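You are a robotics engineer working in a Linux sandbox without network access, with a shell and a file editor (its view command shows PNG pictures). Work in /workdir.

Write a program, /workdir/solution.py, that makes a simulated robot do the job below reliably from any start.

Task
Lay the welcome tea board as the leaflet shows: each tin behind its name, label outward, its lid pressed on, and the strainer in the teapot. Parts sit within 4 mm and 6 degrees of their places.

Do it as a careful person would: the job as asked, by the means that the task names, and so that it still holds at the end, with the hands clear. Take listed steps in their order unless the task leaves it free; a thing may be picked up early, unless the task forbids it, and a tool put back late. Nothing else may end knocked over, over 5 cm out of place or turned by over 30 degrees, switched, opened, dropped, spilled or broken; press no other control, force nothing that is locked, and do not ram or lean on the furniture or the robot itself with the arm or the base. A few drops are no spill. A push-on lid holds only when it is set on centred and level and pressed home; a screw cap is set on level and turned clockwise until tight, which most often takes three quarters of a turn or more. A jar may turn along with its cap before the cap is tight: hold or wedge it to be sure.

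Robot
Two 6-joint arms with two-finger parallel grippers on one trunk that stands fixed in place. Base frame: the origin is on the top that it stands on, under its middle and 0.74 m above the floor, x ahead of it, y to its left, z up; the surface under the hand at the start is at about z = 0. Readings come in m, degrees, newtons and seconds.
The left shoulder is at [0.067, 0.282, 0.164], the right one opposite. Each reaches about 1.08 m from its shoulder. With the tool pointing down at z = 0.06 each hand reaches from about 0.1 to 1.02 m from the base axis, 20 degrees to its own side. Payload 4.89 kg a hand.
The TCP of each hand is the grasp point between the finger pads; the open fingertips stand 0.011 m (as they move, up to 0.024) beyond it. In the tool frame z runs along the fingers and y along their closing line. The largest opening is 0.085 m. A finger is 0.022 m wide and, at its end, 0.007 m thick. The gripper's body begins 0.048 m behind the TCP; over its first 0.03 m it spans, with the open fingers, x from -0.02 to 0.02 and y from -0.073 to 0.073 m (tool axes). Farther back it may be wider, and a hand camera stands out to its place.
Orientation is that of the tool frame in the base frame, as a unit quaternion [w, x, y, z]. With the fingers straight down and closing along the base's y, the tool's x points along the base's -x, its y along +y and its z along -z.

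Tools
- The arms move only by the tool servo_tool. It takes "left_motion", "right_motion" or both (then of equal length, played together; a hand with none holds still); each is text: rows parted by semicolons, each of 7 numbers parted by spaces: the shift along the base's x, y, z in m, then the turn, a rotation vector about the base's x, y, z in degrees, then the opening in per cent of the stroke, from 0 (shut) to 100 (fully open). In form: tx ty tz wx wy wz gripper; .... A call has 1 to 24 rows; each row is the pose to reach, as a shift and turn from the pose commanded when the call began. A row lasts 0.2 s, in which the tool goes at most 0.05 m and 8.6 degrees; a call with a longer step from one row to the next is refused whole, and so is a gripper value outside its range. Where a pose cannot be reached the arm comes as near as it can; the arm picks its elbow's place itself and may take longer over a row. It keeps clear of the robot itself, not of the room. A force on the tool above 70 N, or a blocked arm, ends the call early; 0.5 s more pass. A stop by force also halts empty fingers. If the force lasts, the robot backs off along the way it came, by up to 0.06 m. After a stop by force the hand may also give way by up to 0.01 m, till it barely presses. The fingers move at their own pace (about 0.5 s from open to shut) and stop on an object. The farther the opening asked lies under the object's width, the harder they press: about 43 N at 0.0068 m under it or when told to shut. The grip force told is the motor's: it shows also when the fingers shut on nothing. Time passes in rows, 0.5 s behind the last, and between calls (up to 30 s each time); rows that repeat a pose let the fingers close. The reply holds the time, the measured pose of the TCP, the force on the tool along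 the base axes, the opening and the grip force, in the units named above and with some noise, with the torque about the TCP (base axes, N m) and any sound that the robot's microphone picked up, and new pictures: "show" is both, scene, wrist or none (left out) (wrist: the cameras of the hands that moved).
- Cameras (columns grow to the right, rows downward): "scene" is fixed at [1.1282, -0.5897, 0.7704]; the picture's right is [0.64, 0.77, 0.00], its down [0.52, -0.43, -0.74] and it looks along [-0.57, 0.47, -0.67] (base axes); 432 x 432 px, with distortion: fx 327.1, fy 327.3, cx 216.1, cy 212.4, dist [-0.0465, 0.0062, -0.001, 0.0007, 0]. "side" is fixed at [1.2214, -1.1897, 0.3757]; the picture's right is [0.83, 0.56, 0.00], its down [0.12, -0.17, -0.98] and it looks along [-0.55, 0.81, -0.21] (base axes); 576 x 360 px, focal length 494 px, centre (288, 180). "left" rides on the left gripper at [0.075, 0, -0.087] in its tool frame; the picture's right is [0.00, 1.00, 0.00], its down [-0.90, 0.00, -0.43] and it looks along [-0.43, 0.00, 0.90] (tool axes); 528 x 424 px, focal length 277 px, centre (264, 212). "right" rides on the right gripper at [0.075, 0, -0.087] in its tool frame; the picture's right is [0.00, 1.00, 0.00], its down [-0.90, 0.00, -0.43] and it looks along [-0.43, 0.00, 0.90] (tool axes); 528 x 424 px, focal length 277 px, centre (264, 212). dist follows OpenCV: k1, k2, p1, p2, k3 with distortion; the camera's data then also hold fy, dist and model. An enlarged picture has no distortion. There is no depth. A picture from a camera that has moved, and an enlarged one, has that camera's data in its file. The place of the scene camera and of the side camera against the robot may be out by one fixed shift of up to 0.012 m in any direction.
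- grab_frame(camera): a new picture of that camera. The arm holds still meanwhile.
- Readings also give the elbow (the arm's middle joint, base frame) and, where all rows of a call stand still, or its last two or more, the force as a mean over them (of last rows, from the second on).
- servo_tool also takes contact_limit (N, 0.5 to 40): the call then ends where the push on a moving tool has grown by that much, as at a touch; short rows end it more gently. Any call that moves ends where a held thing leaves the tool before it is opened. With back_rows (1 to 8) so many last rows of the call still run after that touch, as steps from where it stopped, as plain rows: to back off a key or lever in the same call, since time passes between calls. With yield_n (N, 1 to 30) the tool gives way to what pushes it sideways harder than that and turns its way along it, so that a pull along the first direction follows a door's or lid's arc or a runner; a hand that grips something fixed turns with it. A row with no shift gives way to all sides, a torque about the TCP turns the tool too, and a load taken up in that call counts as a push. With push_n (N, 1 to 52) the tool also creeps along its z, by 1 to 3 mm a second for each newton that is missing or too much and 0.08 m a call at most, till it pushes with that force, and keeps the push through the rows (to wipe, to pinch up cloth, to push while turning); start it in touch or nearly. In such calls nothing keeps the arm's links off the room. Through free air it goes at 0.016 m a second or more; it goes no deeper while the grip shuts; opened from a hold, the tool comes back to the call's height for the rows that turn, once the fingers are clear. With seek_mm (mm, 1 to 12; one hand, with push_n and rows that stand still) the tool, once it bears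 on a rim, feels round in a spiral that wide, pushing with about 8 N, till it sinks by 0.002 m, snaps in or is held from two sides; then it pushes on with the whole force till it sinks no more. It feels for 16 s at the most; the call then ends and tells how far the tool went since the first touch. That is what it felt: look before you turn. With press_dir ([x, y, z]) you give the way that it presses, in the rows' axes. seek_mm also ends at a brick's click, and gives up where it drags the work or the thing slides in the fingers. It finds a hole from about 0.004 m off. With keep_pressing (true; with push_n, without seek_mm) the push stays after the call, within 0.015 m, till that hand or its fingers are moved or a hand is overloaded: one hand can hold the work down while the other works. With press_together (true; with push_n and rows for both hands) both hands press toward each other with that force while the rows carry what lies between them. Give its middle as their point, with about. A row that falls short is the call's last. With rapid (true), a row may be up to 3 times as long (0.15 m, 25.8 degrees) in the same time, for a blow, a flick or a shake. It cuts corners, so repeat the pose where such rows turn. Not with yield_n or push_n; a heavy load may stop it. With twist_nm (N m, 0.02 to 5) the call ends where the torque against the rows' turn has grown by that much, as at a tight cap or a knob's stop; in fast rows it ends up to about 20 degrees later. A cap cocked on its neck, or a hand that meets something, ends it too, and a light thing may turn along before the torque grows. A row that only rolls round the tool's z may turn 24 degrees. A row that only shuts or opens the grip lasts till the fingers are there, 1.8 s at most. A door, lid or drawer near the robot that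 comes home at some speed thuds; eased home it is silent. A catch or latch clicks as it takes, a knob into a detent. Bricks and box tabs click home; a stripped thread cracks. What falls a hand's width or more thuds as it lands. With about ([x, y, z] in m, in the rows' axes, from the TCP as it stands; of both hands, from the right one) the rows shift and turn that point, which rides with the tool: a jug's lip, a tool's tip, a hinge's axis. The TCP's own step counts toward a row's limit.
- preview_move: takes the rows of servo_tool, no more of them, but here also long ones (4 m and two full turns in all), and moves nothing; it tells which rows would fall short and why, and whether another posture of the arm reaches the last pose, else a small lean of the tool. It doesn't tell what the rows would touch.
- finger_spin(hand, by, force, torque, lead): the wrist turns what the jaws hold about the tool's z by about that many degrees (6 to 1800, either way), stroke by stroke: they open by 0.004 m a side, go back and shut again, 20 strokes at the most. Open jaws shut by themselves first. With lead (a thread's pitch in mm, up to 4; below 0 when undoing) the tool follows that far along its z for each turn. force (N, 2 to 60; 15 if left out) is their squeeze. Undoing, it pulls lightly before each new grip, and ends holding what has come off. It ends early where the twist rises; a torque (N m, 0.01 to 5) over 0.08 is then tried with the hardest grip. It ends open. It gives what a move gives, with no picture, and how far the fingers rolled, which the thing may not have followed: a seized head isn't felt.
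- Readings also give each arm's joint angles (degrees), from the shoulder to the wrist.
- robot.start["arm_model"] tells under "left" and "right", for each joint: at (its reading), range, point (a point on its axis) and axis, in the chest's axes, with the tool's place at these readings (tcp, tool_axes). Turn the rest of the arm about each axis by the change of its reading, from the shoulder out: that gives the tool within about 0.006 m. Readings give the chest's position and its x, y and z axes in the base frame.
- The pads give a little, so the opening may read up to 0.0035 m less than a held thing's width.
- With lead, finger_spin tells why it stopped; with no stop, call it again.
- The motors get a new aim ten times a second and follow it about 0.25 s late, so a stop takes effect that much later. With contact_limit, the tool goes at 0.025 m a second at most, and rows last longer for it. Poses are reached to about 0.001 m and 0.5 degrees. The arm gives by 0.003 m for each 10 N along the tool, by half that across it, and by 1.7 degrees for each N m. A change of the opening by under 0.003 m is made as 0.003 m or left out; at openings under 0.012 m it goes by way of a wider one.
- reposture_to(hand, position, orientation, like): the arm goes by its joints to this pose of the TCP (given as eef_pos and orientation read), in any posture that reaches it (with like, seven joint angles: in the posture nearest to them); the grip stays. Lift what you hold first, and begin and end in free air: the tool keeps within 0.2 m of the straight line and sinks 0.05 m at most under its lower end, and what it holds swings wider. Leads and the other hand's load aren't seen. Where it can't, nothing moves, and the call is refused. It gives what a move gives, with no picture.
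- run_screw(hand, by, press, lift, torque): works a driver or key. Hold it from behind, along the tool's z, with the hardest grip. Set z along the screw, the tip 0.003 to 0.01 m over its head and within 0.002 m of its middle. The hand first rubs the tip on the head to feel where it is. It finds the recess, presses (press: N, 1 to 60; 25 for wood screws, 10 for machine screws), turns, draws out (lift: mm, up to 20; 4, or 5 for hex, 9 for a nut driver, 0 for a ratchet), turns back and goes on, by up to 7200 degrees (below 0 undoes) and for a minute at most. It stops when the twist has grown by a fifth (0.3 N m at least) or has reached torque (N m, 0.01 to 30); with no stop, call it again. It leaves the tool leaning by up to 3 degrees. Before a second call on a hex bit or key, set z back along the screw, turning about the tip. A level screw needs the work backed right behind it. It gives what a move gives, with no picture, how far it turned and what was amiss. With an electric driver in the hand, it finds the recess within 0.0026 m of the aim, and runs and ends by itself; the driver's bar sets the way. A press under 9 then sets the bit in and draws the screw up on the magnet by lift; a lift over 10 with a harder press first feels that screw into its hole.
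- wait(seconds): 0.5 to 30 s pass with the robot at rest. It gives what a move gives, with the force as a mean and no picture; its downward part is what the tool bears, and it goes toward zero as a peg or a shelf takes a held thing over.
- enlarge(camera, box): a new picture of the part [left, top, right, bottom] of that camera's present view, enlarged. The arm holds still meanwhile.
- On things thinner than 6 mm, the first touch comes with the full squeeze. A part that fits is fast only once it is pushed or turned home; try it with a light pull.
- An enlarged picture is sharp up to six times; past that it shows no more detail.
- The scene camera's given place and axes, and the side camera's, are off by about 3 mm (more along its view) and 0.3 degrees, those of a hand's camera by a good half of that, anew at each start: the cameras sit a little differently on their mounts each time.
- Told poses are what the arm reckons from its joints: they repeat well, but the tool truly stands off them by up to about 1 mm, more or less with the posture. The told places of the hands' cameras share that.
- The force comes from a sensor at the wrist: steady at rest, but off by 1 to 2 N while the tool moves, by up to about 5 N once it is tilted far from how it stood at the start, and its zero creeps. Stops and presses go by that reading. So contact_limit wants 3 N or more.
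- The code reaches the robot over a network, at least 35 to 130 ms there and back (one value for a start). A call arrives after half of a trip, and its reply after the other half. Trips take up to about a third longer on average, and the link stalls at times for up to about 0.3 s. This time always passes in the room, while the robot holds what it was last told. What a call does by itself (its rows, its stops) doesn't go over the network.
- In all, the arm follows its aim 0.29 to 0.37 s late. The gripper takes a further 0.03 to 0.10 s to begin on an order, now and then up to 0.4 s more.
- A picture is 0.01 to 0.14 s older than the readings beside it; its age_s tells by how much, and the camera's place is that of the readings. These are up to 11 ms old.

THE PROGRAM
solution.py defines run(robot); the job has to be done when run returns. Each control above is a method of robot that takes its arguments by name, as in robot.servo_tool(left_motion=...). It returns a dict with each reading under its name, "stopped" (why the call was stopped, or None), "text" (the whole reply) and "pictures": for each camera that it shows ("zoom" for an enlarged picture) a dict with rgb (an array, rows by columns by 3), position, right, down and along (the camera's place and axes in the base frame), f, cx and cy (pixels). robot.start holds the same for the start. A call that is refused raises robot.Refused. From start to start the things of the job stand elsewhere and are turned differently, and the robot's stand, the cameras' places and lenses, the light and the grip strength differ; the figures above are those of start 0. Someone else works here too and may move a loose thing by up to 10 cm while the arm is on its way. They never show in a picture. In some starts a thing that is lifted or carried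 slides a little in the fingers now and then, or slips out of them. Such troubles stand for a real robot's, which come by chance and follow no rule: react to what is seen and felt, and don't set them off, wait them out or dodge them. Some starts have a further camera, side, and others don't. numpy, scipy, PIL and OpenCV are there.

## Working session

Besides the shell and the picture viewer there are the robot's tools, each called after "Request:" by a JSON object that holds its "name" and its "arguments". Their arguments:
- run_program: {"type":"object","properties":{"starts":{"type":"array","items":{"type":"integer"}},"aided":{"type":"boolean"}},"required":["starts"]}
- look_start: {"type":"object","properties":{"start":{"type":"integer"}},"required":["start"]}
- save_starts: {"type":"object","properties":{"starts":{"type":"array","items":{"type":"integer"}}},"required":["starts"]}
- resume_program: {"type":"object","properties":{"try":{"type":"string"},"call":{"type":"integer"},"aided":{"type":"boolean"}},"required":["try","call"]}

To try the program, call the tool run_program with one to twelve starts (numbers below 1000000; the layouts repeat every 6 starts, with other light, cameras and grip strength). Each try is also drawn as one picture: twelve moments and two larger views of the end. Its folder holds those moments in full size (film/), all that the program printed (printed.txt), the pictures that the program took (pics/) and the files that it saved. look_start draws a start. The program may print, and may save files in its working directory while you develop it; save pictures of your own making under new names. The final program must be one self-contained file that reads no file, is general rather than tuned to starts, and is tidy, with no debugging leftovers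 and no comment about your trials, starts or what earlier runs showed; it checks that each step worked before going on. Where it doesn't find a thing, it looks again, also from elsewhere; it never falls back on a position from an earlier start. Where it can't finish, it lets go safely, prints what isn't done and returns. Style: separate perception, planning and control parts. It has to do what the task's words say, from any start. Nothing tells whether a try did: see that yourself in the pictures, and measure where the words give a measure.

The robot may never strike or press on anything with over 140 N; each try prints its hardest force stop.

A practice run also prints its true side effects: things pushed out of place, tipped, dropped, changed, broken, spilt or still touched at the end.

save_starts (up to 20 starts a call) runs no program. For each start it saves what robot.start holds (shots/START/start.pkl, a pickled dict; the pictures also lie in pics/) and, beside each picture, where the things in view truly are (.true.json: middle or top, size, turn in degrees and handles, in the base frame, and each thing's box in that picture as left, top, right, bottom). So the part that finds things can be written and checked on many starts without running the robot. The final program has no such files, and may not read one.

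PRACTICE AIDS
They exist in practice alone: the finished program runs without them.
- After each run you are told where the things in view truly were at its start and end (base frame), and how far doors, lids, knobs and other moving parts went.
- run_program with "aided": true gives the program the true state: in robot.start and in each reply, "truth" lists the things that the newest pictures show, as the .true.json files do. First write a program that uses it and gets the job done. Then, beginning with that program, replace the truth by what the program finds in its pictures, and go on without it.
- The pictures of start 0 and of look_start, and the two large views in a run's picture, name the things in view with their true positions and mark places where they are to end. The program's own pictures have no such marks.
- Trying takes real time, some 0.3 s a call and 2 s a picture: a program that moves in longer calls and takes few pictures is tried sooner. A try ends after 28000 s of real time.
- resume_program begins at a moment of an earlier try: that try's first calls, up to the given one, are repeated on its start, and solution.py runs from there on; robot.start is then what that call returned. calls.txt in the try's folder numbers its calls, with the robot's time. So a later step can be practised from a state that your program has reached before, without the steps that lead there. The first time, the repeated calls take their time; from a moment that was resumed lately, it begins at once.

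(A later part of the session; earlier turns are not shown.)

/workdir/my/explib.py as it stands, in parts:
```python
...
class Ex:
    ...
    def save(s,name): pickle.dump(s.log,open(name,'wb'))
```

Request:
{"name": "run_program", "arguments": {"starts": [111,112,113,114,115,116,117,118,119,120,121,122]}}

```text
start 111: the program ran to its end; ended at 772 s after 452 calls; force stops 0; side effects: none; picture: runs/036_start111/film.png
truly, at the start (base frame, m): bamboo tea board middle [0.491, -0.087, 0.027], turned 93.0 degrees; small water bottle middle [0.382, -0.53, 0.076], turned 92.0 degrees; small water bottle middle [0.376, -0.374, 0.076], turned 92.0 degrees; sencha tea tin middle [0.411, 0.353, 0.041], turned 92.0 degrees; breakfast tea tin middle [0.416, 0.197, 0.041], turned 92.0 degrees; jasmine tea tin middle [0.414, 0.275, 0.041], turned 92.0 degrees; teapot middle [0.516, -0.449, 0.047], turned 92.0 degrees; tea strainer middle [0.411, -0.451, 0.032], turned 92.0 degrees; teapot lid middle [0.608, -0.517, 0.022], turned 92.0 degrees; tea cup middle [0.498, 0.198, 0.032], turned 92.0 degrees; tea cup middle [0.496, 0.279, 0.032], turned 92.0 degrees; sugar jar middle [0.493, 0.358, 0.029], turned 92.0 degrees; sugar jar lid middle [0.573, 0.318, 0.022], turned 92.0 degrees; sugar spoon middle [0.602, -0.441, 0.064], turned 92.0 degrees; sugar spoon middle [0.599, -0.377, 0.064], turned 92.0 degrees; tin lid middle [0.647, 0.208, 0.013], turned -178.0 degrees
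truly, at the end (base frame, m): bamboo tea board middle [0.491, -0.087, 0.027], turned 93.0 degrees; small water bottle middle [0.419, -0.245, 0.08], turned 92.0 degrees; small water bottle middle [0.415, -0.165, 0.08], turned 92.0 degrees; sencha tea tin middle [0.41, -0.07, 0.045], turned 93.0 degrees; breakfast tea tin middle [0.407, 0.0, 0.045], turned 93.0 degrees; jasmine tea tin middle [0.403, 0.068, 0.045], turned 93.0 degrees; teapot middle [0.555, -0.197, 0.051], turned 93.0 degrees; tea strainer middle [0.554, -0.194, 0.076], turned 92.0 degrees; teapot lid middle [0.554, -0.194, 0.11], turned 93.0 degrees; tea cup middle [0.567, -0.058, 0.036], turned 92.0 degrees; tea cup middle [0.563, 0.01, 0.036], turned 92.0 degrees; sugar jar middle [0.561, 0.076, 0.033], turned 92.0 degrees; sugar jar lid middle [0.561, 0.076, 0.065], turned 91.0 degrees; sugar spoon middle [0.501, -0.032, 0.08], turned 92.0 degrees; sugar spoon middle [0.494, 0.038, 0.08], turned 93.0 degrees; tin lid middle [0.41, -0.07, 0.077], turned -179.0 degrees
trouble: the jasmine tin is not where it was
the tea board is laid

start 112: the program ran to its end; ended at 760 s after 429 calls; force stops 0; side effects: none; picture: runs/036_start112/film.png
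truly, at the start (base frame, m): bamboo tea board middle [0.495, -0.074, 0.027], turned 84.0 degrees; small water bottle middle [0.406, -0.498, 0.076], turned 90.0 degrees; small water bottle middle [0.406, -0.342, 0.076], turned 90.0 degrees; sencha tea tin middle [0.374, 0.365, 0.041], turned 100.0 degrees; breakfast tea tin middle [0.4, 0.211, 0.041], turned 100.0 degrees; jasmine tea tin middle [0.387, 0.288, 0.041], turned 100.0 degrees; teapot middle [0.543, -0.423, 0.047], turned 90.0 degrees; tea strainer middle [0.438, -0.42, 0.032], turned 90.0 degrees; teapot lid middle [0.633, -0.495, 0.022], turned 90.0 degrees; tea cup middle [0.481, 0.224, 0.032], turned 100.0 degrees; tea cup middle [0.468, 0.304, 0.032], turned 100.0 degrees; sugar jar middle [0.454, 0.381, 0.029], turned 100.0 degrees; sugar jar lid middle [0.539, 0.352, 0.022], turned 100.0 degrees; sugar spoon middle [0.63, -0.418, 0.064], turned 90.0 degrees; sugar spoon middle [0.63, -0.354, 0.064], turned 90.0 degrees; tin lid middle [0.627, 0.254, 0.013], turned -170.0 degrees
truly, at the end (base frame, m): bamboo tea board middle [0.495, -0.074, 0.027], turned 84.0 degrees; small water bottle middle [0.4, -0.221, 0.08], turned 89.0 degrees; small water bottle middle [0.409, -0.14, 0.08], turned 90.0 degrees; sencha tea tin middle [0.417, -0.045, 0.045], turned 84.0 degrees; breakfast tea tin middle [0.424, 0.023, 0.045], turned 84.0 degrees; jasmine tea tin middle [0.432, 0.093, 0.045], turned 84.0 degrees; teapot middle [0.544, -0.191, 0.051], turned 84.0 degrees; tea strainer middle [0.545, -0.19, 0.076], turned 89.0 degrees; teapot lid middle [0.545, -0.189, 0.11], turned 90.0 degrees; tea cup middle [0.574, -0.056, 0.036], turned 100.0 degrees; tea cup middle [0.582, 0.01, 0.036], turned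 99.0 degrees; sugar jar middle [0.589, 0.078, 0.033], turned 99.0 degrees; sugar jar lid middle [0.589, 0.079, 0.065], turned 99.0 degrees; sugar spoon middle [0.51, -0.02, 0.08], turned 84.0 degrees; sugar spoon middle [0.517, 0.05, 0.08], turned 84.0 degrees; tin lid middle [0.417, -0.045, 0.077], turned 175.0 degrees
the tea board is laid

start 113: the program ran to its end; ended at 835 s after 453 calls; force stops 0; side effects: none; picture: runs/036_start113/film.png
truly, at the start (base frame, m): bamboo tea board middle [0.486, -0.08, 0.027], turned 92.0 degrees; small water bottle middle [0.407, -0.506, 0.076], turned 86.0 degrees; small water bottle middle [0.417, -0.351, 0.076], turned 86.0 degrees; sencha tea tin middle [0.406, 0.367, 0.041], turned 90.0 degrees; breakfast tea tin middle [0.406, 0.211, 0.041], turned 90.0 degrees; jasmine tea tin middle [0.406, 0.289, 0.041], turned 90.0 degrees; teapot middle [0.549, -0.44, 0.047], turned 86.0 degrees; tea strainer middle [0.444, -0.431, 0.032], turned 86.0 degrees; teapot lid middle [0.634, -0.517, 0.022], turned 86.0 degrees; tea cup middle [0.488, 0.21, 0.032], turned 90.0 degrees; tea cup middle [0.488, 0.291, 0.032], turned 90.0 degrees; sugar jar middle [0.488, 0.37, 0.029], turned 90.0 degrees; sugar jar lid middle [0.567, 0.327, 0.022], turned 90.0 degrees; sugar spoon middle [0.635, -0.44, 0.064], turned 86.0 degrees; sugar spoon middle [0.64, -0.376, 0.064], turned 86.0 degrees; tin lid middle [0.637, 0.215, 0.013], turned -180.0 degrees
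truly, at the end (base frame, m): bamboo tea board middle [0.486, -0.08, 0.027], turned 92.0 degrees; small water bottle middle [0.412, -0.238, 0.08], turned 71.0 degrees; small water bottle middle [0.409, -0.157, 0.08], turned 86.0 degrees; sencha tea tin middle [0.406, -0.063, 0.045], turned 92.0 degrees; breakfast tea tin middle [0.403, 0.007, 0.045], turned 92.0 degrees; jasmine tea tin middle [0.4, 0.078, 0.045], turned 92.0 degrees; teapot middle [0.551, -0.189, 0.051], turned 92.0 degrees; tea strainer middle [0.551, -0.186, 0.076], turned 86.0 degrees; teapot lid middle [0.551, -0.186, 0.11], turned 86.0 degrees; tea cup middle [0.562, -0.051, 0.036], turned 90.0 degrees; tea cup middle [0.561, 0.014, 0.036], turned 91.0 degrees; sugar jar middle [0.559, 0.083, 0.033], turned 75.0 degrees; sugar jar lid middle [0.559, 0.082, 0.065], turned 90.0 degrees; sugar spoon middle [0.493, -0.024, 0.08], turned 92.0 degrees; sugar spoon middle [0.49, 0.045, 0.08], turned 92.0 degrees; tin lid middle [0.406, -0.063, 0.077], turned -180.0 degrees
trouble: the jasmine tin is not where it was
the tea board is laid

start 114: the program ran to its end; ended at 791 s after 460 calls; force stops 0; side effects: none; picture: runs/036_start114/film.png
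truly, at the start (base frame, m): bamboo tea board middle [0.494, -0.08, 0.027], turned 85.0 degrees; small water bottle middle [0.373, -0.503, 0.076], turned 84.0 degrees; small water bottle middle [0.39, -0.348, 0.076], turned 84.0 degrees; sencha tea tin middle [0.376, 0.391, 0.041], turned 89.0 degrees; breakfast tea tin middle [0.374, 0.235, 0.041], turned 89.0 degrees; jasmine tea tin middle [0.375, 0.313, 0.041], turned 89.0 degrees; teapot middle [0.517, -0.442, 0.047], turned 84.0 degrees; tea strainer middle [0.413, -0.429, 0.032], turned 84.0 degrees; teapot lid middle [0.599, -0.523, 0.022], turned 84.0 degrees; tea cup middle [0.456, 0.233, 0.032], turned 89.0 degrees; tea cup middle [0.457, 0.314, 0.032], turned 89.0 degrees; sugar jar middle [0.459, 0.393, 0.029], turned 89.0 degrees; sugar jar lid middle [0.537, 0.348, 0.022], turned 89.0 degrees; sugar spoon middle [0.604, -0.446, 0.064], turned 84.0 degrees; sugar spoon middle [0.611, -0.382, 0.064], turned 84.0 degrees; tin lid middle [0.605, 0.235, 0.013], turned 179.0 degrees
truly, at the end (base frame, m): bamboo tea board middle [0.494, -0.08, 0.027], turned 85.0 degrees; small water bottle middle [0.402, -0.228, 0.08], turned 84.0 degrees; small water bottle middle [0.409, -0.148, 0.08], turned 84.0 degrees; sencha tea tin middle [0.416, -0.053, 0.045], turned 85.0 degrees; breakfast tea tin middle [0.422, 0.016, 0.045], turned 85.0 degrees; jasmine tea tin middle [0.427, 0.086, 0.045], turned 86.0 degrees; teapot middle [0.545, -0.197, 0.051], turned 85.0 degrees; tea strainer middle [0.545, -0.194, 0.076], turned 85.0 degrees; teapot lid middle [0.546, -0.194, 0.11], turned 84.0 degrees; tea cup middle [0.573, -0.062, 0.036], turned 88.0 degrees; tea cup middle [0.579, 0.005, 0.036], turned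 89.0 degrees; sugar jar middle [0.584, 0.072, 0.033], turned 74.0 degrees; sugar jar lid middle [0.584, 0.072, 0.065], turned 89.0 degrees; sugar spoon middle [0.507, -0.026, 0.08], turned 85.0 degrees; sugar spoon middle [0.513, 0.044, 0.08], turned 85.0 degrees; tin lid middle [0.416, -0.053, 0.077], turned 179.0 degrees
trouble: the cup is not where it was
the tea board is laid

start 115: the program ran to its end; ended at 778 s after 447 calls; force stops 0; side effects: none; picture: runs/036_start115/film.png
truly, at the start (base frame, m): bamboo tea board middle [0.424, -0.077, 0.027], turned 91.0 degrees; small water bottle middle [0.369, -0.512, 0.076], turned 82.0 degrees; small water bottle middle [0.391, -0.358, 0.076], turned 82.0 degrees; sencha tea tin middle [0.395, 0.389, 0.041], turned 83.0 degrees; breakfast tea tin middle [0.376, 0.234, 0.041], turned 83.0 degrees; jasmine tea tin middle [0.385, 0.312, 0.041], turned 83.0 degrees; teapot middle [0.515, -0.457, 0.047], turned 82.0 degrees; tea strainer middle [0.412, -0.44, 0.032], turned 82.0 degrees; teapot lid middle [0.594, -0.54, 0.022], turned 82.0 degrees; tea cup middle [0.457, 0.223, 0.032], turned 83.0 degrees; tea cup middle [0.467, 0.304, 0.032], turned 83.0 degrees; sugar jar middle [0.476, 0.382, 0.029], turned 83.0 degrees; sugar jar lid middle [0.55, 0.33, 0.022], turned 83.0 degrees; sugar spoon middle [0.602, -0.464, 0.064], turned 82.0 degrees; sugar spoon middle [0.611, -0.4, 0.064], turned 82.0 degrees; tin lid middle [0.606, 0.211, 0.013], turned 173.0 degrees
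truly, at the end (base frame, m): bamboo tea board middle [0.424, -0.077, 0.027], turned 91.0 degrees; small water bottle middle [0.347, -0.234, 0.08], turned 82.0 degrees; small water bottle middle [0.345, -0.154, 0.08], turned 82.0 degrees; sencha tea tin middle [0.343, -0.058, 0.045], turned 91.0 degrees; breakfast tea tin middle [0.344, 0.012, 0.045], turned 91.0 degrees; jasmine tea tin middle [0.342, 0.081, 0.045], turned 91.0 degrees; teapot middle [0.485, -0.189, 0.051], turned 91.0 degrees; tea strainer middle [0.484, -0.187, 0.076], turned 76.0 degrees; teapot lid middle [0.485, -0.187, 0.11], turned 82.0 degrees; tea cup middle [0.502, -0.052, 0.036], turned 83.0 degrees; tea cup middle [0.501, 0.016, 0.036], turned 83.0 degrees; sugar jar middle [0.5, 0.084, 0.033], turned 83.0 degrees; sugar jar lid middle [0.5, 0.084, 0.065], turned 83.0 degrees; sugar spoon middle [0.432, -0.022, 0.08], turned 91.0 degrees; sugar spoon middle [0.431, 0.048, 0.08], turned 91.0 degrees; tin lid middle [0.343, -0.058, 0.077], turned 178.0 degrees
the tea board is laid

start 116: the program ran to its end; ended at 889 s after 515 calls; force stops 0; side effects: none; picture: runs/036_start116/film.png
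truly, at the start (base frame, m): bamboo tea board middle [0.466, -0.071, 0.027], turned 94.0 degrees; small water bottle middle [0.404, -0.53, 0.076], turned 93.0 degrees; small water bottle middle [0.396, -0.374, 0.076], turned 93.0 degrees; sencha tea tin middle [0.409, 0.379, 0.041], turned 85.0 degrees; breakfast tea tin middle [0.396, 0.223, 0.041], turned 85.0 degrees; jasmine tea tin middle [0.402, 0.301, 0.041], turned 85.0 degrees; teapot middle [0.537, -0.447, 0.047], turned 93.0 degrees; tea strainer middle [0.432, -0.45, 0.032], turned 93.0 degrees; teapot lid middle [0.631, -0.514, 0.022], turned 93.0 degrees; tea cup middle [0.477, 0.216, 0.032], turned 85.0 degrees; tea cup middle [0.484, 0.296, 0.032], turned 85.0 degrees; sugar jar middle [0.491, 0.375, 0.029], turned 85.0 degrees; sugar jar lid middle [0.566, 0.326, 0.022], turned 85.0 degrees; sugar spoon middle [0.624, -0.437, 0.064], turned 93.0 degrees; sugar spoon middle [0.62, -0.373, 0.064], turned 93.0 degrees; tin lid middle [0.626, 0.208, 0.013], turned 175.0 degrees
truly, at the end (base frame, m): bamboo tea board middle [0.466, -0.071, 0.027], turned 94.0 degrees; small water bottle middle [0.397, -0.233, 0.08], turned 93.0 degrees; small water bottle middle [0.391, -0.151, 0.08], turned 93.0 degrees; sencha tea tin middle [0.385, -0.057, 0.045], turned 94.0 degrees; breakfast tea tin middle [0.379, 0.013, 0.045], turned 94.0 degrees; jasmine tea tin middle [0.374, 0.082, 0.045], turned 94.0 degrees; teapot middle [0.534, -0.179, 0.051], turned 95.0 degrees; tea strainer middle [0.532, -0.176, 0.076], turned 84.0 degrees; teapot lid middle [0.532, -0.177, 0.11], turned 93.0 degrees; tea cup middle [0.541, -0.04, 0.036], turned 71.0 degrees; tea cup middle [0.537, 0.027, 0.036], turned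 86.0 degrees; sugar jar middle [0.532, 0.094, 0.033], turned 90.0 degrees; sugar jar lid middle [0.532, 0.095, 0.065], turned 85.0 degrees; sugar spoon middle [0.471, -0.015, 0.08], turned 94.0 degrees; sugar spoon middle [0.465, 0.054, 0.08], turned 94.0 degrees; tin lid middle [0.385, -0.057, 0.077], turned 176.0 degrees
trouble: the breakfast tin slipped out of the fingers
trouble: the cup slipped out of the fingers
trouble: the sugar jar slipped out of the fingers
the tea board is laid

start 117: the program ran to its end; ended at 733 s after 436 calls; force stops 0; side effects: none; picture: runs/036_start117/film.png
truly, at the start (base frame, m): bamboo tea board middle [0.491, -0.087, 0.027], turned 93.0 degrees; small water bottle middle [0.382, -0.53, 0.076], turned 92.0 degrees; small water bottle middle [0.376, -0.374, 0.076], turned 92.0 degrees; sencha tea tin middle [0.411, 0.353, 0.041], turned 92.0 degrees; breakfast tea tin middle [0.416, 0.197, 0.041], turned 92.0 degrees; jasmine tea tin middle [0.414, 0.275, 0.041], turned 92.0 degrees; teapot middle [0.516, -0.449, 0.047], turned 92.0 degrees; tea strainer middle [0.411, -0.451, 0.032], turned 92.0 degrees; teapot lid middle [0.608, -0.517, 0.022], turned 92.0 degrees; tea cup middle [0.498, 0.198, 0.032], turned 92.0 degrees; tea cup middle [0.496, 0.279, 0.032], turned 92.0 degrees; sugar jar middle [0.493, 0.358, 0.029], turned 92.0 degrees; sugar jar lid middle [0.573, 0.318, 0.022], turned 92.0 degrees; sugar spoon middle [0.602, -0.441, 0.064], turned 92.0 degrees; sugar spoon middle [0.599, -0.377, 0.064], turned 92.0 degrees; tin lid middle [0.647, 0.208, 0.013], turned -178.0 degrees
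truly, at the end (base frame, m): bamboo tea board middle [0.491, -0.087, 0.027], turned 93.0 degrees; small water bottle middle [0.418, -0.245, 0.08], turned 93.0 degrees; small water bottle middle [0.414, -0.165, 0.08], turned 93.0 degrees; sencha tea tin middle [0.41, -0.071, 0.045], turned 93.0 degrees; breakfast tea tin middle [0.406, -0.001, 0.045], turned 93.0 degrees; jasmine tea tin middle [0.404, 0.069, 0.045], turned 93.0 degrees; teapot middle [0.555, -0.196, 0.051], turned 92.0 degrees; tea strainer middle [0.554, -0.194, 0.076], turned 91.0 degrees; teapot lid middle [0.554, -0.194, 0.11], turned 92.0 degrees; tea cup middle [0.566, -0.058, 0.036], turned 92.0 degrees; tea cup middle [0.564, 0.008, 0.036], turned 92.0 degrees; sugar jar middle [0.561, 0.076, 0.033], turned 91.0 degrees; sugar jar lid middle [0.561, 0.076, 0.065], turned 91.0 degrees; sugar spoon middle [0.501, -0.031, 0.08], turned 93.0 degrees; sugar spoon middle [0.494, 0.038, 0.08], turned 93.0 degrees; tin lid middle [0.41, -0.071, 0.077], turned -179.0 degrees
the tea board is laid

start 118: the program ran to its end; ended at 730 s after 436 calls; force stops 0; side effects: none; picture: runs/036_start118/film.png
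truly, at the start (base frame, m): bamboo tea board middle [0.495, -0.074, 0.027], turned 84.0 degrees; small water bottle middle [0.406, -0.498, 0.076], turned 90.0 degrees; small water bottle middle [0.406, -0.342, 0.076], turned 90.0 degrees; sencha tea tin middle [0.374, 0.365, 0.041], turned 100.0 degrees; breakfast tea tin middle [0.4, 0.211, 0.041], turned 100.0 degrees; jasmine tea tin middle [0.387, 0.288, 0.041], turned 100.0 degrees; teapot middle [0.543, -0.423, 0.047], turned 90.0 degrees; tea strainer middle [0.438, -0.42, 0.032], turned 90.0 degrees; teapot lid middle [0.633, -0.495, 0.022], turned 90.0 degrees; tea cup middle [0.481, 0.224, 0.032], turned 100.0 degrees; tea cup middle [0.468, 0.303, 0.032], turned 100.0 degrees; sugar jar middle [0.454, 0.381, 0.029], turned 100.0 degrees; sugar jar lid middle [0.54, 0.352, 0.022], turned 100.0 degrees; sugar spoon middle [0.629, -0.418, 0.064], turned 90.0 degrees; sugar spoon middle [0.63, -0.354, 0.064], turned 90.0 degrees; tin lid middle [0.627, 0.253, 0.013], turned -170.0 degrees
truly, at the end (base frame, m): bamboo tea board middle [0.495, -0.074, 0.027], turned 84.0 degrees; small water bottle middle [0.399, -0.221, 0.08], turned 90.0 degrees; small water bottle middle [0.408, -0.14, 0.08], turned 90.0 degrees; sencha tea tin middle [0.417, -0.045, 0.045], turned 84.0 degrees; breakfast tea tin middle [0.424, 0.025, 0.045], turned 84.0 degrees; jasmine tea tin middle [0.431, 0.094, 0.045], turned 84.0 degrees; teapot middle [0.543, -0.192, 0.051], turned 84.0 degrees; tea strainer middle [0.542, -0.189, 0.076], turned 90.0 degrees; teapot lid middle [0.542, -0.189, 0.11], turned 89.0 degrees; tea cup middle [0.574, -0.057, 0.036], turned 105.0 degrees; tea cup middle [0.583, 0.01, 0.036],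 turned 100.0 degrees; sugar jar middle [0.589, 0.077, 0.033], turned 100.0 degrees; sugar jar lid middle [0.589, 0.077, 0.065], turned 100.0 degrees; sugar spoon middle [0.51, -0.021, 0.08], turned 85.0 degrees; sugar spoon middle [0.516, 0.05, 0.08], turned 84.0 degrees; tin lid middle [0.417, -0.045, 0.077], turned -166.0 degrees
the tea board is laid

start 119: the program ran to its end; ended at 781 s after 455 calls; force stops 0; side effects: none; picture: runs/036_start119/film.png
truly, at the start (base frame, m): bamboo tea board middle [0.486, -0.08, 0.027], turned 92.0 degrees; small water bottle middle [0.407, -0.506, 0.076], turned 86.0 degrees; small water bottle middle [0.417, -0.351, 0.076], turned 86.0 degrees; sencha tea tin middle [0.406, 0.367, 0.041], turned 90.0 degrees; breakfast tea tin middle [0.406, 0.211, 0.041], turned 90.0 degrees; jasmine tea tin middle [0.406, 0.289, 0.041], turned 90.0 degrees; teapot middle [0.549, -0.44, 0.047], turned 86.0 degrees; tea strainer middle [0.444, -0.431, 0.032], turned 86.0 degrees; teapot lid middle [0.634, -0.517, 0.022], turned 86.0 degrees; tea cup middle [0.488, 0.21, 0.032], turned 90.0 degrees; tea cup middle [0.488, 0.291, 0.032], turned 90.0 degrees; sugar jar middle [0.488, 0.37, 0.029], turned 90.0 degrees; sugar jar lid middle [0.567, 0.327, 0.022], turned 90.0 degrees; sugar spoon middle [0.635, -0.44, 0.064], turned 86.0 degrees; sugar spoon middle [0.64, -0.376, 0.064], turned 86.0 degrees; tin lid middle [0.637, 0.215, 0.013], turned -180.0 degrees
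truly, at the end (base frame, m): bamboo tea board middle [0.486, -0.08, 0.027], turned 92.0 degrees; small water bottle middle [0.413, -0.238, 0.08], turned 72.0 degrees; small water bottle middle [0.409, -0.158, 0.08], turned 86.0 degrees; sencha tea tin middle [0.406, -0.062, 0.045], turned 92.0 degrees; breakfast tea tin middle [0.403, 0.007, 0.045], turned 92.0 degrees; jasmine tea tin middle [0.4, 0.077, 0.045], turned 92.0 degrees; teapot middle [0.55, -0.19, 0.051], turned 92.0 degrees; tea strainer middle [0.549, -0.187, 0.076], turned 85.0 degrees; teapot lid middle [0.549, -0.187, 0.11], turned 82.0 degrees; tea cup middle [0.562, -0.052, 0.036], turned 90.0 degrees; tea cup middle [0.56, 0.015, 0.036], turned 91.0 degrees; sugar jar middle [0.558, 0.083, 0.033], turned 74.0 degrees; sugar jar lid middle [0.558, 0.083, 0.065], turned 90.0 degrees; sugar spoon middle [0.493, -0.025, 0.08], turned 92.0 degrees; sugar spoon middle [0.492, 0.046, 0.08], turned 92.0 degrees; tin lid middle [0.406, -0.062, 0.077], turned 179.0 degrees
trouble: the tin lid is not where it was
the tea board is laid

start 120: the program ran to its end; ended at 821 s after 479 calls; force stops 0; side effects: none; picture: runs/036_start120/film.png
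truly, at the start (base frame, m): bamboo tea board middle [0.494, -0.08, 0.027], turned 85.0 degrees; small water bottle middle [0.373, -0.503, 0.076], turned 84.0 degrees; small water bottle middle [0.39, -0.348, 0.076], turned 84.0 degrees; sencha tea tin middle [0.376, 0.391, 0.041], turned 89.0 degrees; breakfast tea tin middle [0.374, 0.235, 0.041], turned 89.0 degrees; jasmine tea tin middle [0.375, 0.313, 0.041], turned 89.0 degrees; teapot middle [0.517, -0.442, 0.047], turned 84.0 degrees; tea strainer middle [0.413, -0.429, 0.032], turned 84.0 degrees; teapot lid middle [0.599, -0.523, 0.022], turned 84.0 degrees; tea cup middle [0.456, 0.233, 0.032], turned 89.0 degrees; tea cup middle [0.457, 0.314, 0.032], turned 89.0 degrees; sugar jar middle [0.459, 0.393, 0.029], turned 89.0 degrees; sugar jar lid middle [0.537, 0.348, 0.022], turned 89.0 degrees; sugar spoon middle [0.604, -0.446, 0.064], turned 84.0 degrees; sugar spoon middle [0.611, -0.382, 0.064], turned 84.0 degrees; tin lid middle [0.605, 0.235, 0.013], turned 179.0 degrees
truly, at the end (base frame, m): bamboo tea board middle [0.494, -0.08, 0.027], turned 85.0 degrees; small water bottle middle [0.4, -0.228, 0.08], turned 83.0 degrees; small water bottle middle [0.409, -0.148, 0.08], turned 84.0 degrees; sencha tea tin middle [0.416, -0.054, 0.045], turned 85.0 degrees; breakfast tea tin middle [0.422, 0.017, 0.045], turned 85.0 degrees; jasmine tea tin middle [0.428, 0.086, 0.045], turned 85.0 degrees; teapot middle [0.544, -0.197, 0.051], turned 85.0 degrees; tea strainer middle [0.544, -0.195, 0.076], turned 84.0 degrees; teapot lid middle [0.544, -0.195, 0.11], turned 84.0 degrees; tea cup middle [0.572, -0.062, 0.036], turned 88.0 degrees; tea cup middle [0.579, 0.005, 0.036], turned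 89.0 degrees; sugar jar middle [0.585, 0.072, 0.033], turned 74.0 degrees; sugar jar lid middle [0.585, 0.071, 0.065], turned 89.0 degrees; sugar spoon middle [0.508, -0.025, 0.08], turned 85.0 degrees; sugar spoon middle [0.514, 0.044, 0.08], turned 85.0 degrees; tin lid middle [0.416, -0.054, 0.077], turned 179.0 degrees
the tea board is laid

start 121: the program ran to its end; ended at 764 s after 442 calls; force stops 0; side effects: none; picture: runs/036_start121/film.png
truly, at the start (base frame, m): bamboo tea board middle [0.424, -0.077, 0.027], turned 91.0 degrees; small water bottle middle [0.369, -0.512, 0.076], turned 82.0 degrees; small water bottle middle [0.391, -0.358, 0.076], turned 82.0 degrees; sencha tea tin middle [0.395, 0.389, 0.041], turned 83.0 degrees; breakfast tea tin middle [0.376, 0.234, 0.041], turned 83.0 degrees; jasmine tea tin middle [0.385, 0.312, 0.041], turned 83.0 degrees; teapot middle [0.515, -0.457, 0.047], turned 82.0 degrees; tea strainer middle [0.412, -0.44, 0.032], turned 82.0 degrees; teapot lid middle [0.594, -0.54, 0.022], turned 82.0 degrees; tea cup middle [0.457, 0.223, 0.032], turned 83.0 degrees; tea cup middle [0.467, 0.304, 0.032], turned 83.0 degrees; sugar jar middle [0.476, 0.382, 0.029], turned 83.0 degrees; sugar jar lid middle [0.55, 0.33, 0.022], turned 83.0 degrees; sugar spoon middle [0.602, -0.464, 0.064], turned 82.0 degrees; sugar spoon middle [0.611, -0.4, 0.064], turned 82.0 degrees; tin lid middle [0.606, 0.211, 0.013], turned 173.0 degrees
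truly, at the end (base frame, m): bamboo tea board middle [0.424, -0.077, 0.027], turned 91.0 degrees; small water bottle middle [0.345, -0.233, 0.08], turned 82.0 degrees; small water bottle middle [0.346, -0.153, 0.08], turned 82.0 degrees; sencha tea tin middle [0.343, -0.058, 0.045], turned 91.0 degrees; breakfast tea tin middle [0.343, 0.011, 0.045], turned 91.0 degrees; jasmine tea tin middle [0.343, 0.081, 0.045], turned 91.0 degrees; teapot middle [0.486, -0.189, 0.051], turned 91.0 degrees; tea strainer middle [0.486, -0.187, 0.076], turned 82.0 degrees; teapot lid middle [0.487, -0.187, 0.11], turned 81.0 degrees; tea cup middle [0.502, -0.051, 0.036], turned 83.0 degrees; tea cup middle [0.501, 0.017, 0.036], turned 83.0 degrees; sugar jar middle [0.5, 0.084, 0.033], turned 83.0 degrees; sugar jar lid middle [0.501, 0.084, 0.065], turned 83.0 degrees; sugar spoon middle [0.433, -0.022, 0.08], turned 91.0 degrees; sugar spoon middle [0.431, 0.047, 0.08], turned 91.0 degrees; tin lid middle [0.343, -0.058, 0.077], turned 172.0 degrees
the tea board is laid

start 122: the program ran to its end; ended at 754 s after 430 calls; force stops 0; side effects: none; picture: runs/036_start122/film.png
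truly, at the start (base frame, m): bamboo tea board middle [0.466, -0.071, 0.027], turned 94.0 degrees; small water bottle middle [0.404, -0.53, 0.076], turned 93.0 degrees; small water bottle middle [0.396, -0.374, 0.076], turned 93.0 degrees; sencha tea tin middle [0.409, 0.379, 0.041], turned 85.0 degrees; breakfast tea tin middle [0.396, 0.223, 0.041], turned 85.0 degrees; jasmine tea tin middle [0.402, 0.301, 0.041], turned 85.0 degrees; teapot middle [0.537, -0.447, 0.047], turned 93.0 degrees; tea strainer middle [0.432, -0.45, 0.032], turned 93.0 degrees; teapot lid middle [0.631, -0.514, 0.022], turned 93.0 degrees; tea cup middle [0.478, 0.216, 0.032], turned 85.0 degrees; tea cup middle [0.484, 0.296, 0.032], turned 85.0 degrees; sugar jar middle [0.491, 0.375, 0.029], turned 85.0 degrees; sugar jar lid middle [0.566, 0.326, 0.022], turned 85.0 degrees; sugar spoon middle [0.623, -0.437, 0.064], turned 93.0 degrees; sugar spoon middle [0.62, -0.373, 0.064], turned 93.0 degrees; tin lid middle [0.626, 0.208, 0.013], turned 175.0 degrees
truly, at the end (base frame, m): bamboo tea board middle [0.466, -0.071, 0.027], turned 94.0 degrees; small water bottle middle [0.399, -0.232, 0.08], turned 93.0 degrees; small water bottle middle [0.391, -0.152, 0.08], turned 93.0 degrees; sencha tea tin middle [0.385, -0.058, 0.045], turned 94.0 degrees; breakfast tea tin middle [0.38, 0.012, 0.045], turned 94.0 degrees; jasmine tea tin middle [0.374, 0.081, 0.045], turned 94.0 degrees; teapot middle [0.534, -0.179, 0.051], turned 95.0 degrees; tea strainer middle [0.533, -0.177, 0.076], turned 92.0 degrees; teapot lid middle [0.533, -0.177, 0.11], turned 93.0 degrees; tea cup middle [0.541, -0.041, 0.036], turned 85.0 degrees; tea cup middle [0.536, 0.026, 0.036], turned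 86.0 degrees; sugar jar middle [0.532, 0.094, 0.033], turned 85.0 degrees; sugar jar lid middle [0.532, 0.094, 0.065], turned 85.0 degrees; sugar spoon middle [0.471, -0.017, 0.08], turned 94.0 degrees; sugar spoon middle [0.465, 0.054, 0.08], turned 94.0 degrees; tin lid middle [0.385, -0.058, 0.077], turned 178.0 degrees
the tea board is laid
```

View /workdir/runs/036_start116/film.png

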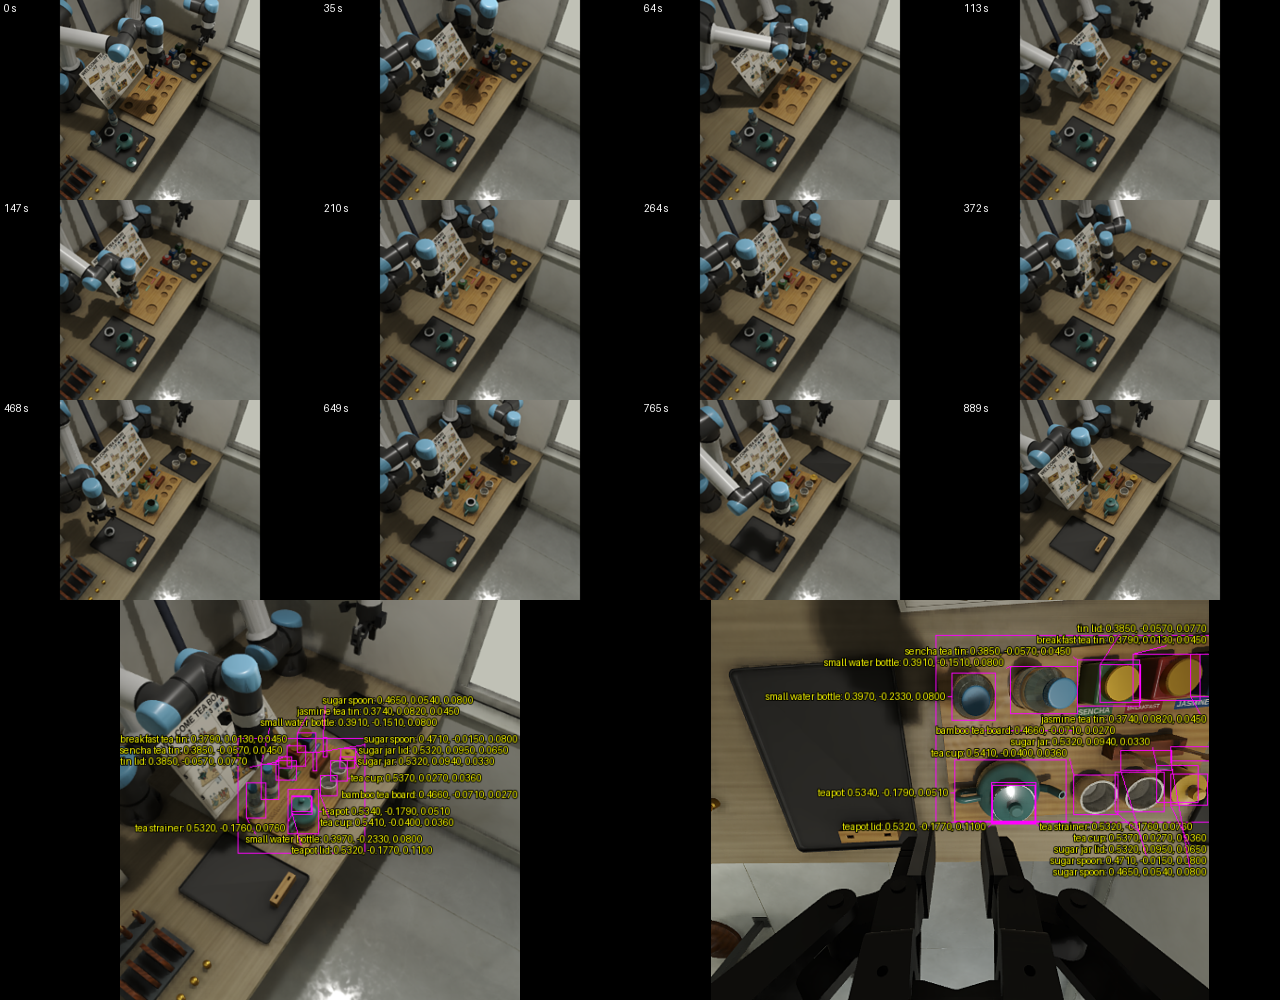

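```bash
cd /workdir; ls runs/036_start116 runs/036_start116/film; ls runs/036_start116/pics | tail -8; cat runs/036_start116/printed.txt; ls start0/pics
```

```text
runs/036_start116:
calls.txt
film
film.png
pics
printed.txt
solution.py

runs/036_start116/film:
00_0s.png
01_35s.png
02_64s.png
03_113s.png
04_147s.png
05_210s.png
06_264s.png
07_372s.png
08_468s.png
09_649s.png
10_765s.png
11_889s.png
550_zoom.json
550_zoom.png
553_zoom.json
553_zoom.png
556_right.json
556_right.png
564_left.json
564_left.png
trouble: the breakfast tin slipped out of the fingers
trouble: the cup slipped out of the fingers
trouble: the sugar jar slipped out of the fingers
the tea board is laid
000_left.json
000_left.png
000_right.json
000_right.png
000_scene.json
000_scene.png
000_side.json
000_side.png
```

```bash
cd /workdir; cat > my/v36.py <<'E'
import numpy as np
# board x,y,yaw ; bottles(2) ; tins(3, with yaw) ; teapot(+yaw) ; strainer ; pot lid ; cups(2) ; jar ; jar lid ; spoons(2,+yaw); tin lid
D={
111:"491 -87 93|419 -245|415 -165|410 -70 93|407 0 93|403 68 93|555 -197 93|554 -194|554 -194|567 -58|563 10|561 76|561 76|501 -32 92|494 38 93|410 -70",
112:"495 -74 84|400 -221|409 -140|417 -45 84|424 23 84|432 93 84|544 -191 84|545 -190|545 -189|574 -56|582 10|589 78|589 79|510 -20 84|517 50 84|417 -45",
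113:"486 -80 92|412 -238|409 -157|406 -63 92|403 7 92|400 78 92|551 -189 92|551 -186|551 -186|562 -51|561 14|559 83|559 82|493 -24 92|490 45 92|406 -63",
114:"494 -80 85|402 -228|409 -148|416 -53 85|422 16 85|427 86 86|545 -197 85|545 -194|546 -194|573 -62|579 5|584 72|584 72|507 -26 85|513 44 85|416 -53",
115:"424 -77 91|347 -234|345 -154|343 -58 91|344 12 91|342 81 91|485 -189 91|484 -187|485 -187|502 -52|501 16|500 84|500 84|432 -22 91|431 48 91|343 -58",
116:"466 -71 94|397 -233|391 -151|385 -57 94|379 13 94|374 82 94|534 -179 95|532 -176|532 -177|541 -40|537 27|532 94|532 95|471 -15 94|465 54 94|385 -57",
117:"491 -87 93|418 -245|414 -165|410 -71 93|406 -1 93|404 69 93|555 -196 92|554 -194|554 -194|566 -58|564 8|561 76|561 76|501 -31 93|494 38 93|410 -71",
118:"495 -74 84|399 -221|408 -140|417 -45 84|424 25 84|431 94 84|543 -192 84|542 -189|542 -189|574 -57|583 10|589 77|589 77|510 -21 85|516 50 84|417 -45",
119:"486 -80 92|413 -238|409 -158|406 -62 92|403 7 92|400 77 92|550 -190 92|549 -187|549 -187|562 -52|560 15|558 83|558 83|493 -25 92|492 46 92|406 -62",
120:"494 -80 85|400 -228|409 -148|416 -54 85|422 17 85|428 86 85|544 -197 85|544 -195|544 -195|572 -62|579 5|585 72|585 71|508 -25 85|514 44 85|416 -54",
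121:"424 -77 91|345 -233|346 -153|343 -58 91|343 11 91|343 81 91|486 -189 91|486 -187|487 -187|502 -51|501 17|500 84|501 84|433 -22 91|431 47 91|343 -58",
122:"466 -71 94|399 -232|391 -152|385 -58 94|380 12 94|374 81 94|534 -179 95|533 -177|533 -177|541 -41|536 26|532 94|532 94|471 -17 94|465 54 94|385 -58"}
N=[(-80,-155),(-80,-75),(-80,20),(-80,90),(-80,160),(60,-110),(60,-110),(60,-110),(78,25),(78,92),(78,160),(78,160),(12,55),(12,125),(-80,20)]
names="bot bot tin tin tin pot str plid cup cup jar jlid sp sp tlid".split()
print('   ',' '.join('%4s'%n for n in names))
for s,t in D.items():
    r=[list(map(float,x.split())) for x in t.split('|')]
    b=r[0];a=np.radians(b[2]-90);R=np.array([[np.cos(a),-np.sin(a)],[np.sin(a),np.cos(a)]])
    e=[np.linalg.norm((np.array(p[:2])-b[:2])@R-n) for p,n in zip(r[1:],N)]
    print(s,' '.join('%4.1f'%x for x in e),'yaw',max(abs(p[2]-b[2]) for p in r[1:] if len(p)>2))
E
python3 my/v36.py
python3 - <<'E'
import glob,os
from PIL import Image,ImageDraw
W=Image.new('RGB',(4*400,3*321))
for i,s in enumerate(range(111,123)):
    fs=sorted(glob.glob(f'/workdir/runs/036_start{s}/pics/*_left.png'),key=lambda f:int(os.path.basename(f).split('_')[0]))
    print(s,[os.path.basename(f) for f in fs[-3:]])
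    im=Image.open(fs[-1]).convert('RGB').resize((400,321));ImageDraw.Draw(im).text((4,4),str(s),fill='yellow')
    W.paste(im,((i%4)*400,(i//4)*321))
W.save('/workdir/my/end036.png')
E
```

```text
     bot  bot  tin  tin  tin  pot  str plid  cup  cup  jar jlid   sp   sp tlid
111  1.0  1.1  1.2  1.4  0.6  3.7  2.7  2.7  0.6  1.5  1.0  1.0  1.1  2.5  1.2 yaw 1.0
112  1.4  1.4  0.9  1.2  0.5  1.6  1.9  1.9  1.8  0.7  1.1  2.1  2.7  3.1  0.9 yaw 0.0
113  0.6  0.8  0.7  0.2  1.0  1.7  2.2  2.2  1.7  0.7  0.7  0.9  3.1  3.6  0.7 yaw 0.0
114  1.3  1.3  0.1  0.6  1.3  2.3  1.1  2.0  0.9  0.7  1.8  1.8  3.8  3.9  0.1 yaw 1.0
115  0.7  0.7  0.8  1.6  1.0  3.2  2.2  1.4  1.4  0.7  0.9  0.9  3.0  2.8  0.8 yaw 0.0
116  1.8  0.6  0.4  0.9  1.5  2.5  1.6  1.6  1.2  0.9  0.7  1.1  3.1  4.3  0.4 yaw 1.0
117  1.6  1.5  0.2  0.5  1.3  2.8  2.7  2.7  1.6  1.0  1.0  1.0  1.0  2.5  0.2 yaw 1.0
118  1.2  0.5  0.9  1.4  1.3  2.3  1.4  1.4  1.2  1.0  0.3  0.3  2.7  4.1  0.9 yaw 1.0
119  1.6  0.4  1.0  0.2  0.5  2.2  1.2  1.2  1.1  0.8  0.5  0.5  3.1  1.8  1.0 yaw 0.0
120  1.0  1.3  0.9  0.4  0.4  2.2  0.3  0.3  1.9  0.7  0.9  1.7  3.0  2.9  0.9 yaw 0.0
121  1.8  0.8  0.8  0.8  1.9  3.1  1.1  1.5  0.6  0.9  0.9  1.8  2.0  3.1  0.8 yaw 0.0
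122  2.1  0.7  1.4  1.2  2.3  2.5  0.7  0.7  1.1  1.4  0.7  0.7  3.6  4.3  1.4 yaw 1.0
111 ['386_left.png', '401_left.png', '409_left.png']
112 ['363_left.png', '378_left.png', '384_left.png']
113 ['405_left.png', '413_left.png', '501_left.png']
114 ['413_left.png', '420_left.png', '507_left.png']
115 ['392_left.png', '400_left.png', '494_left.png']
116 ['466_left.png', '474_left.png', '564_left.png']
117 ['372_left.png', '387_left.png', '393_left.png']
118 ['374_left.png', '389_left.png', '397_left.png']
119 ['405_left.png', '414_left.png', '503_left.png']
120 ['432_left.png', '440_left.png', '526_left.png']
121 ['394_left.png', '402_left.png', '488_left.png']
122 ['384_left.png', '392_left.png', '477_left.png']
```

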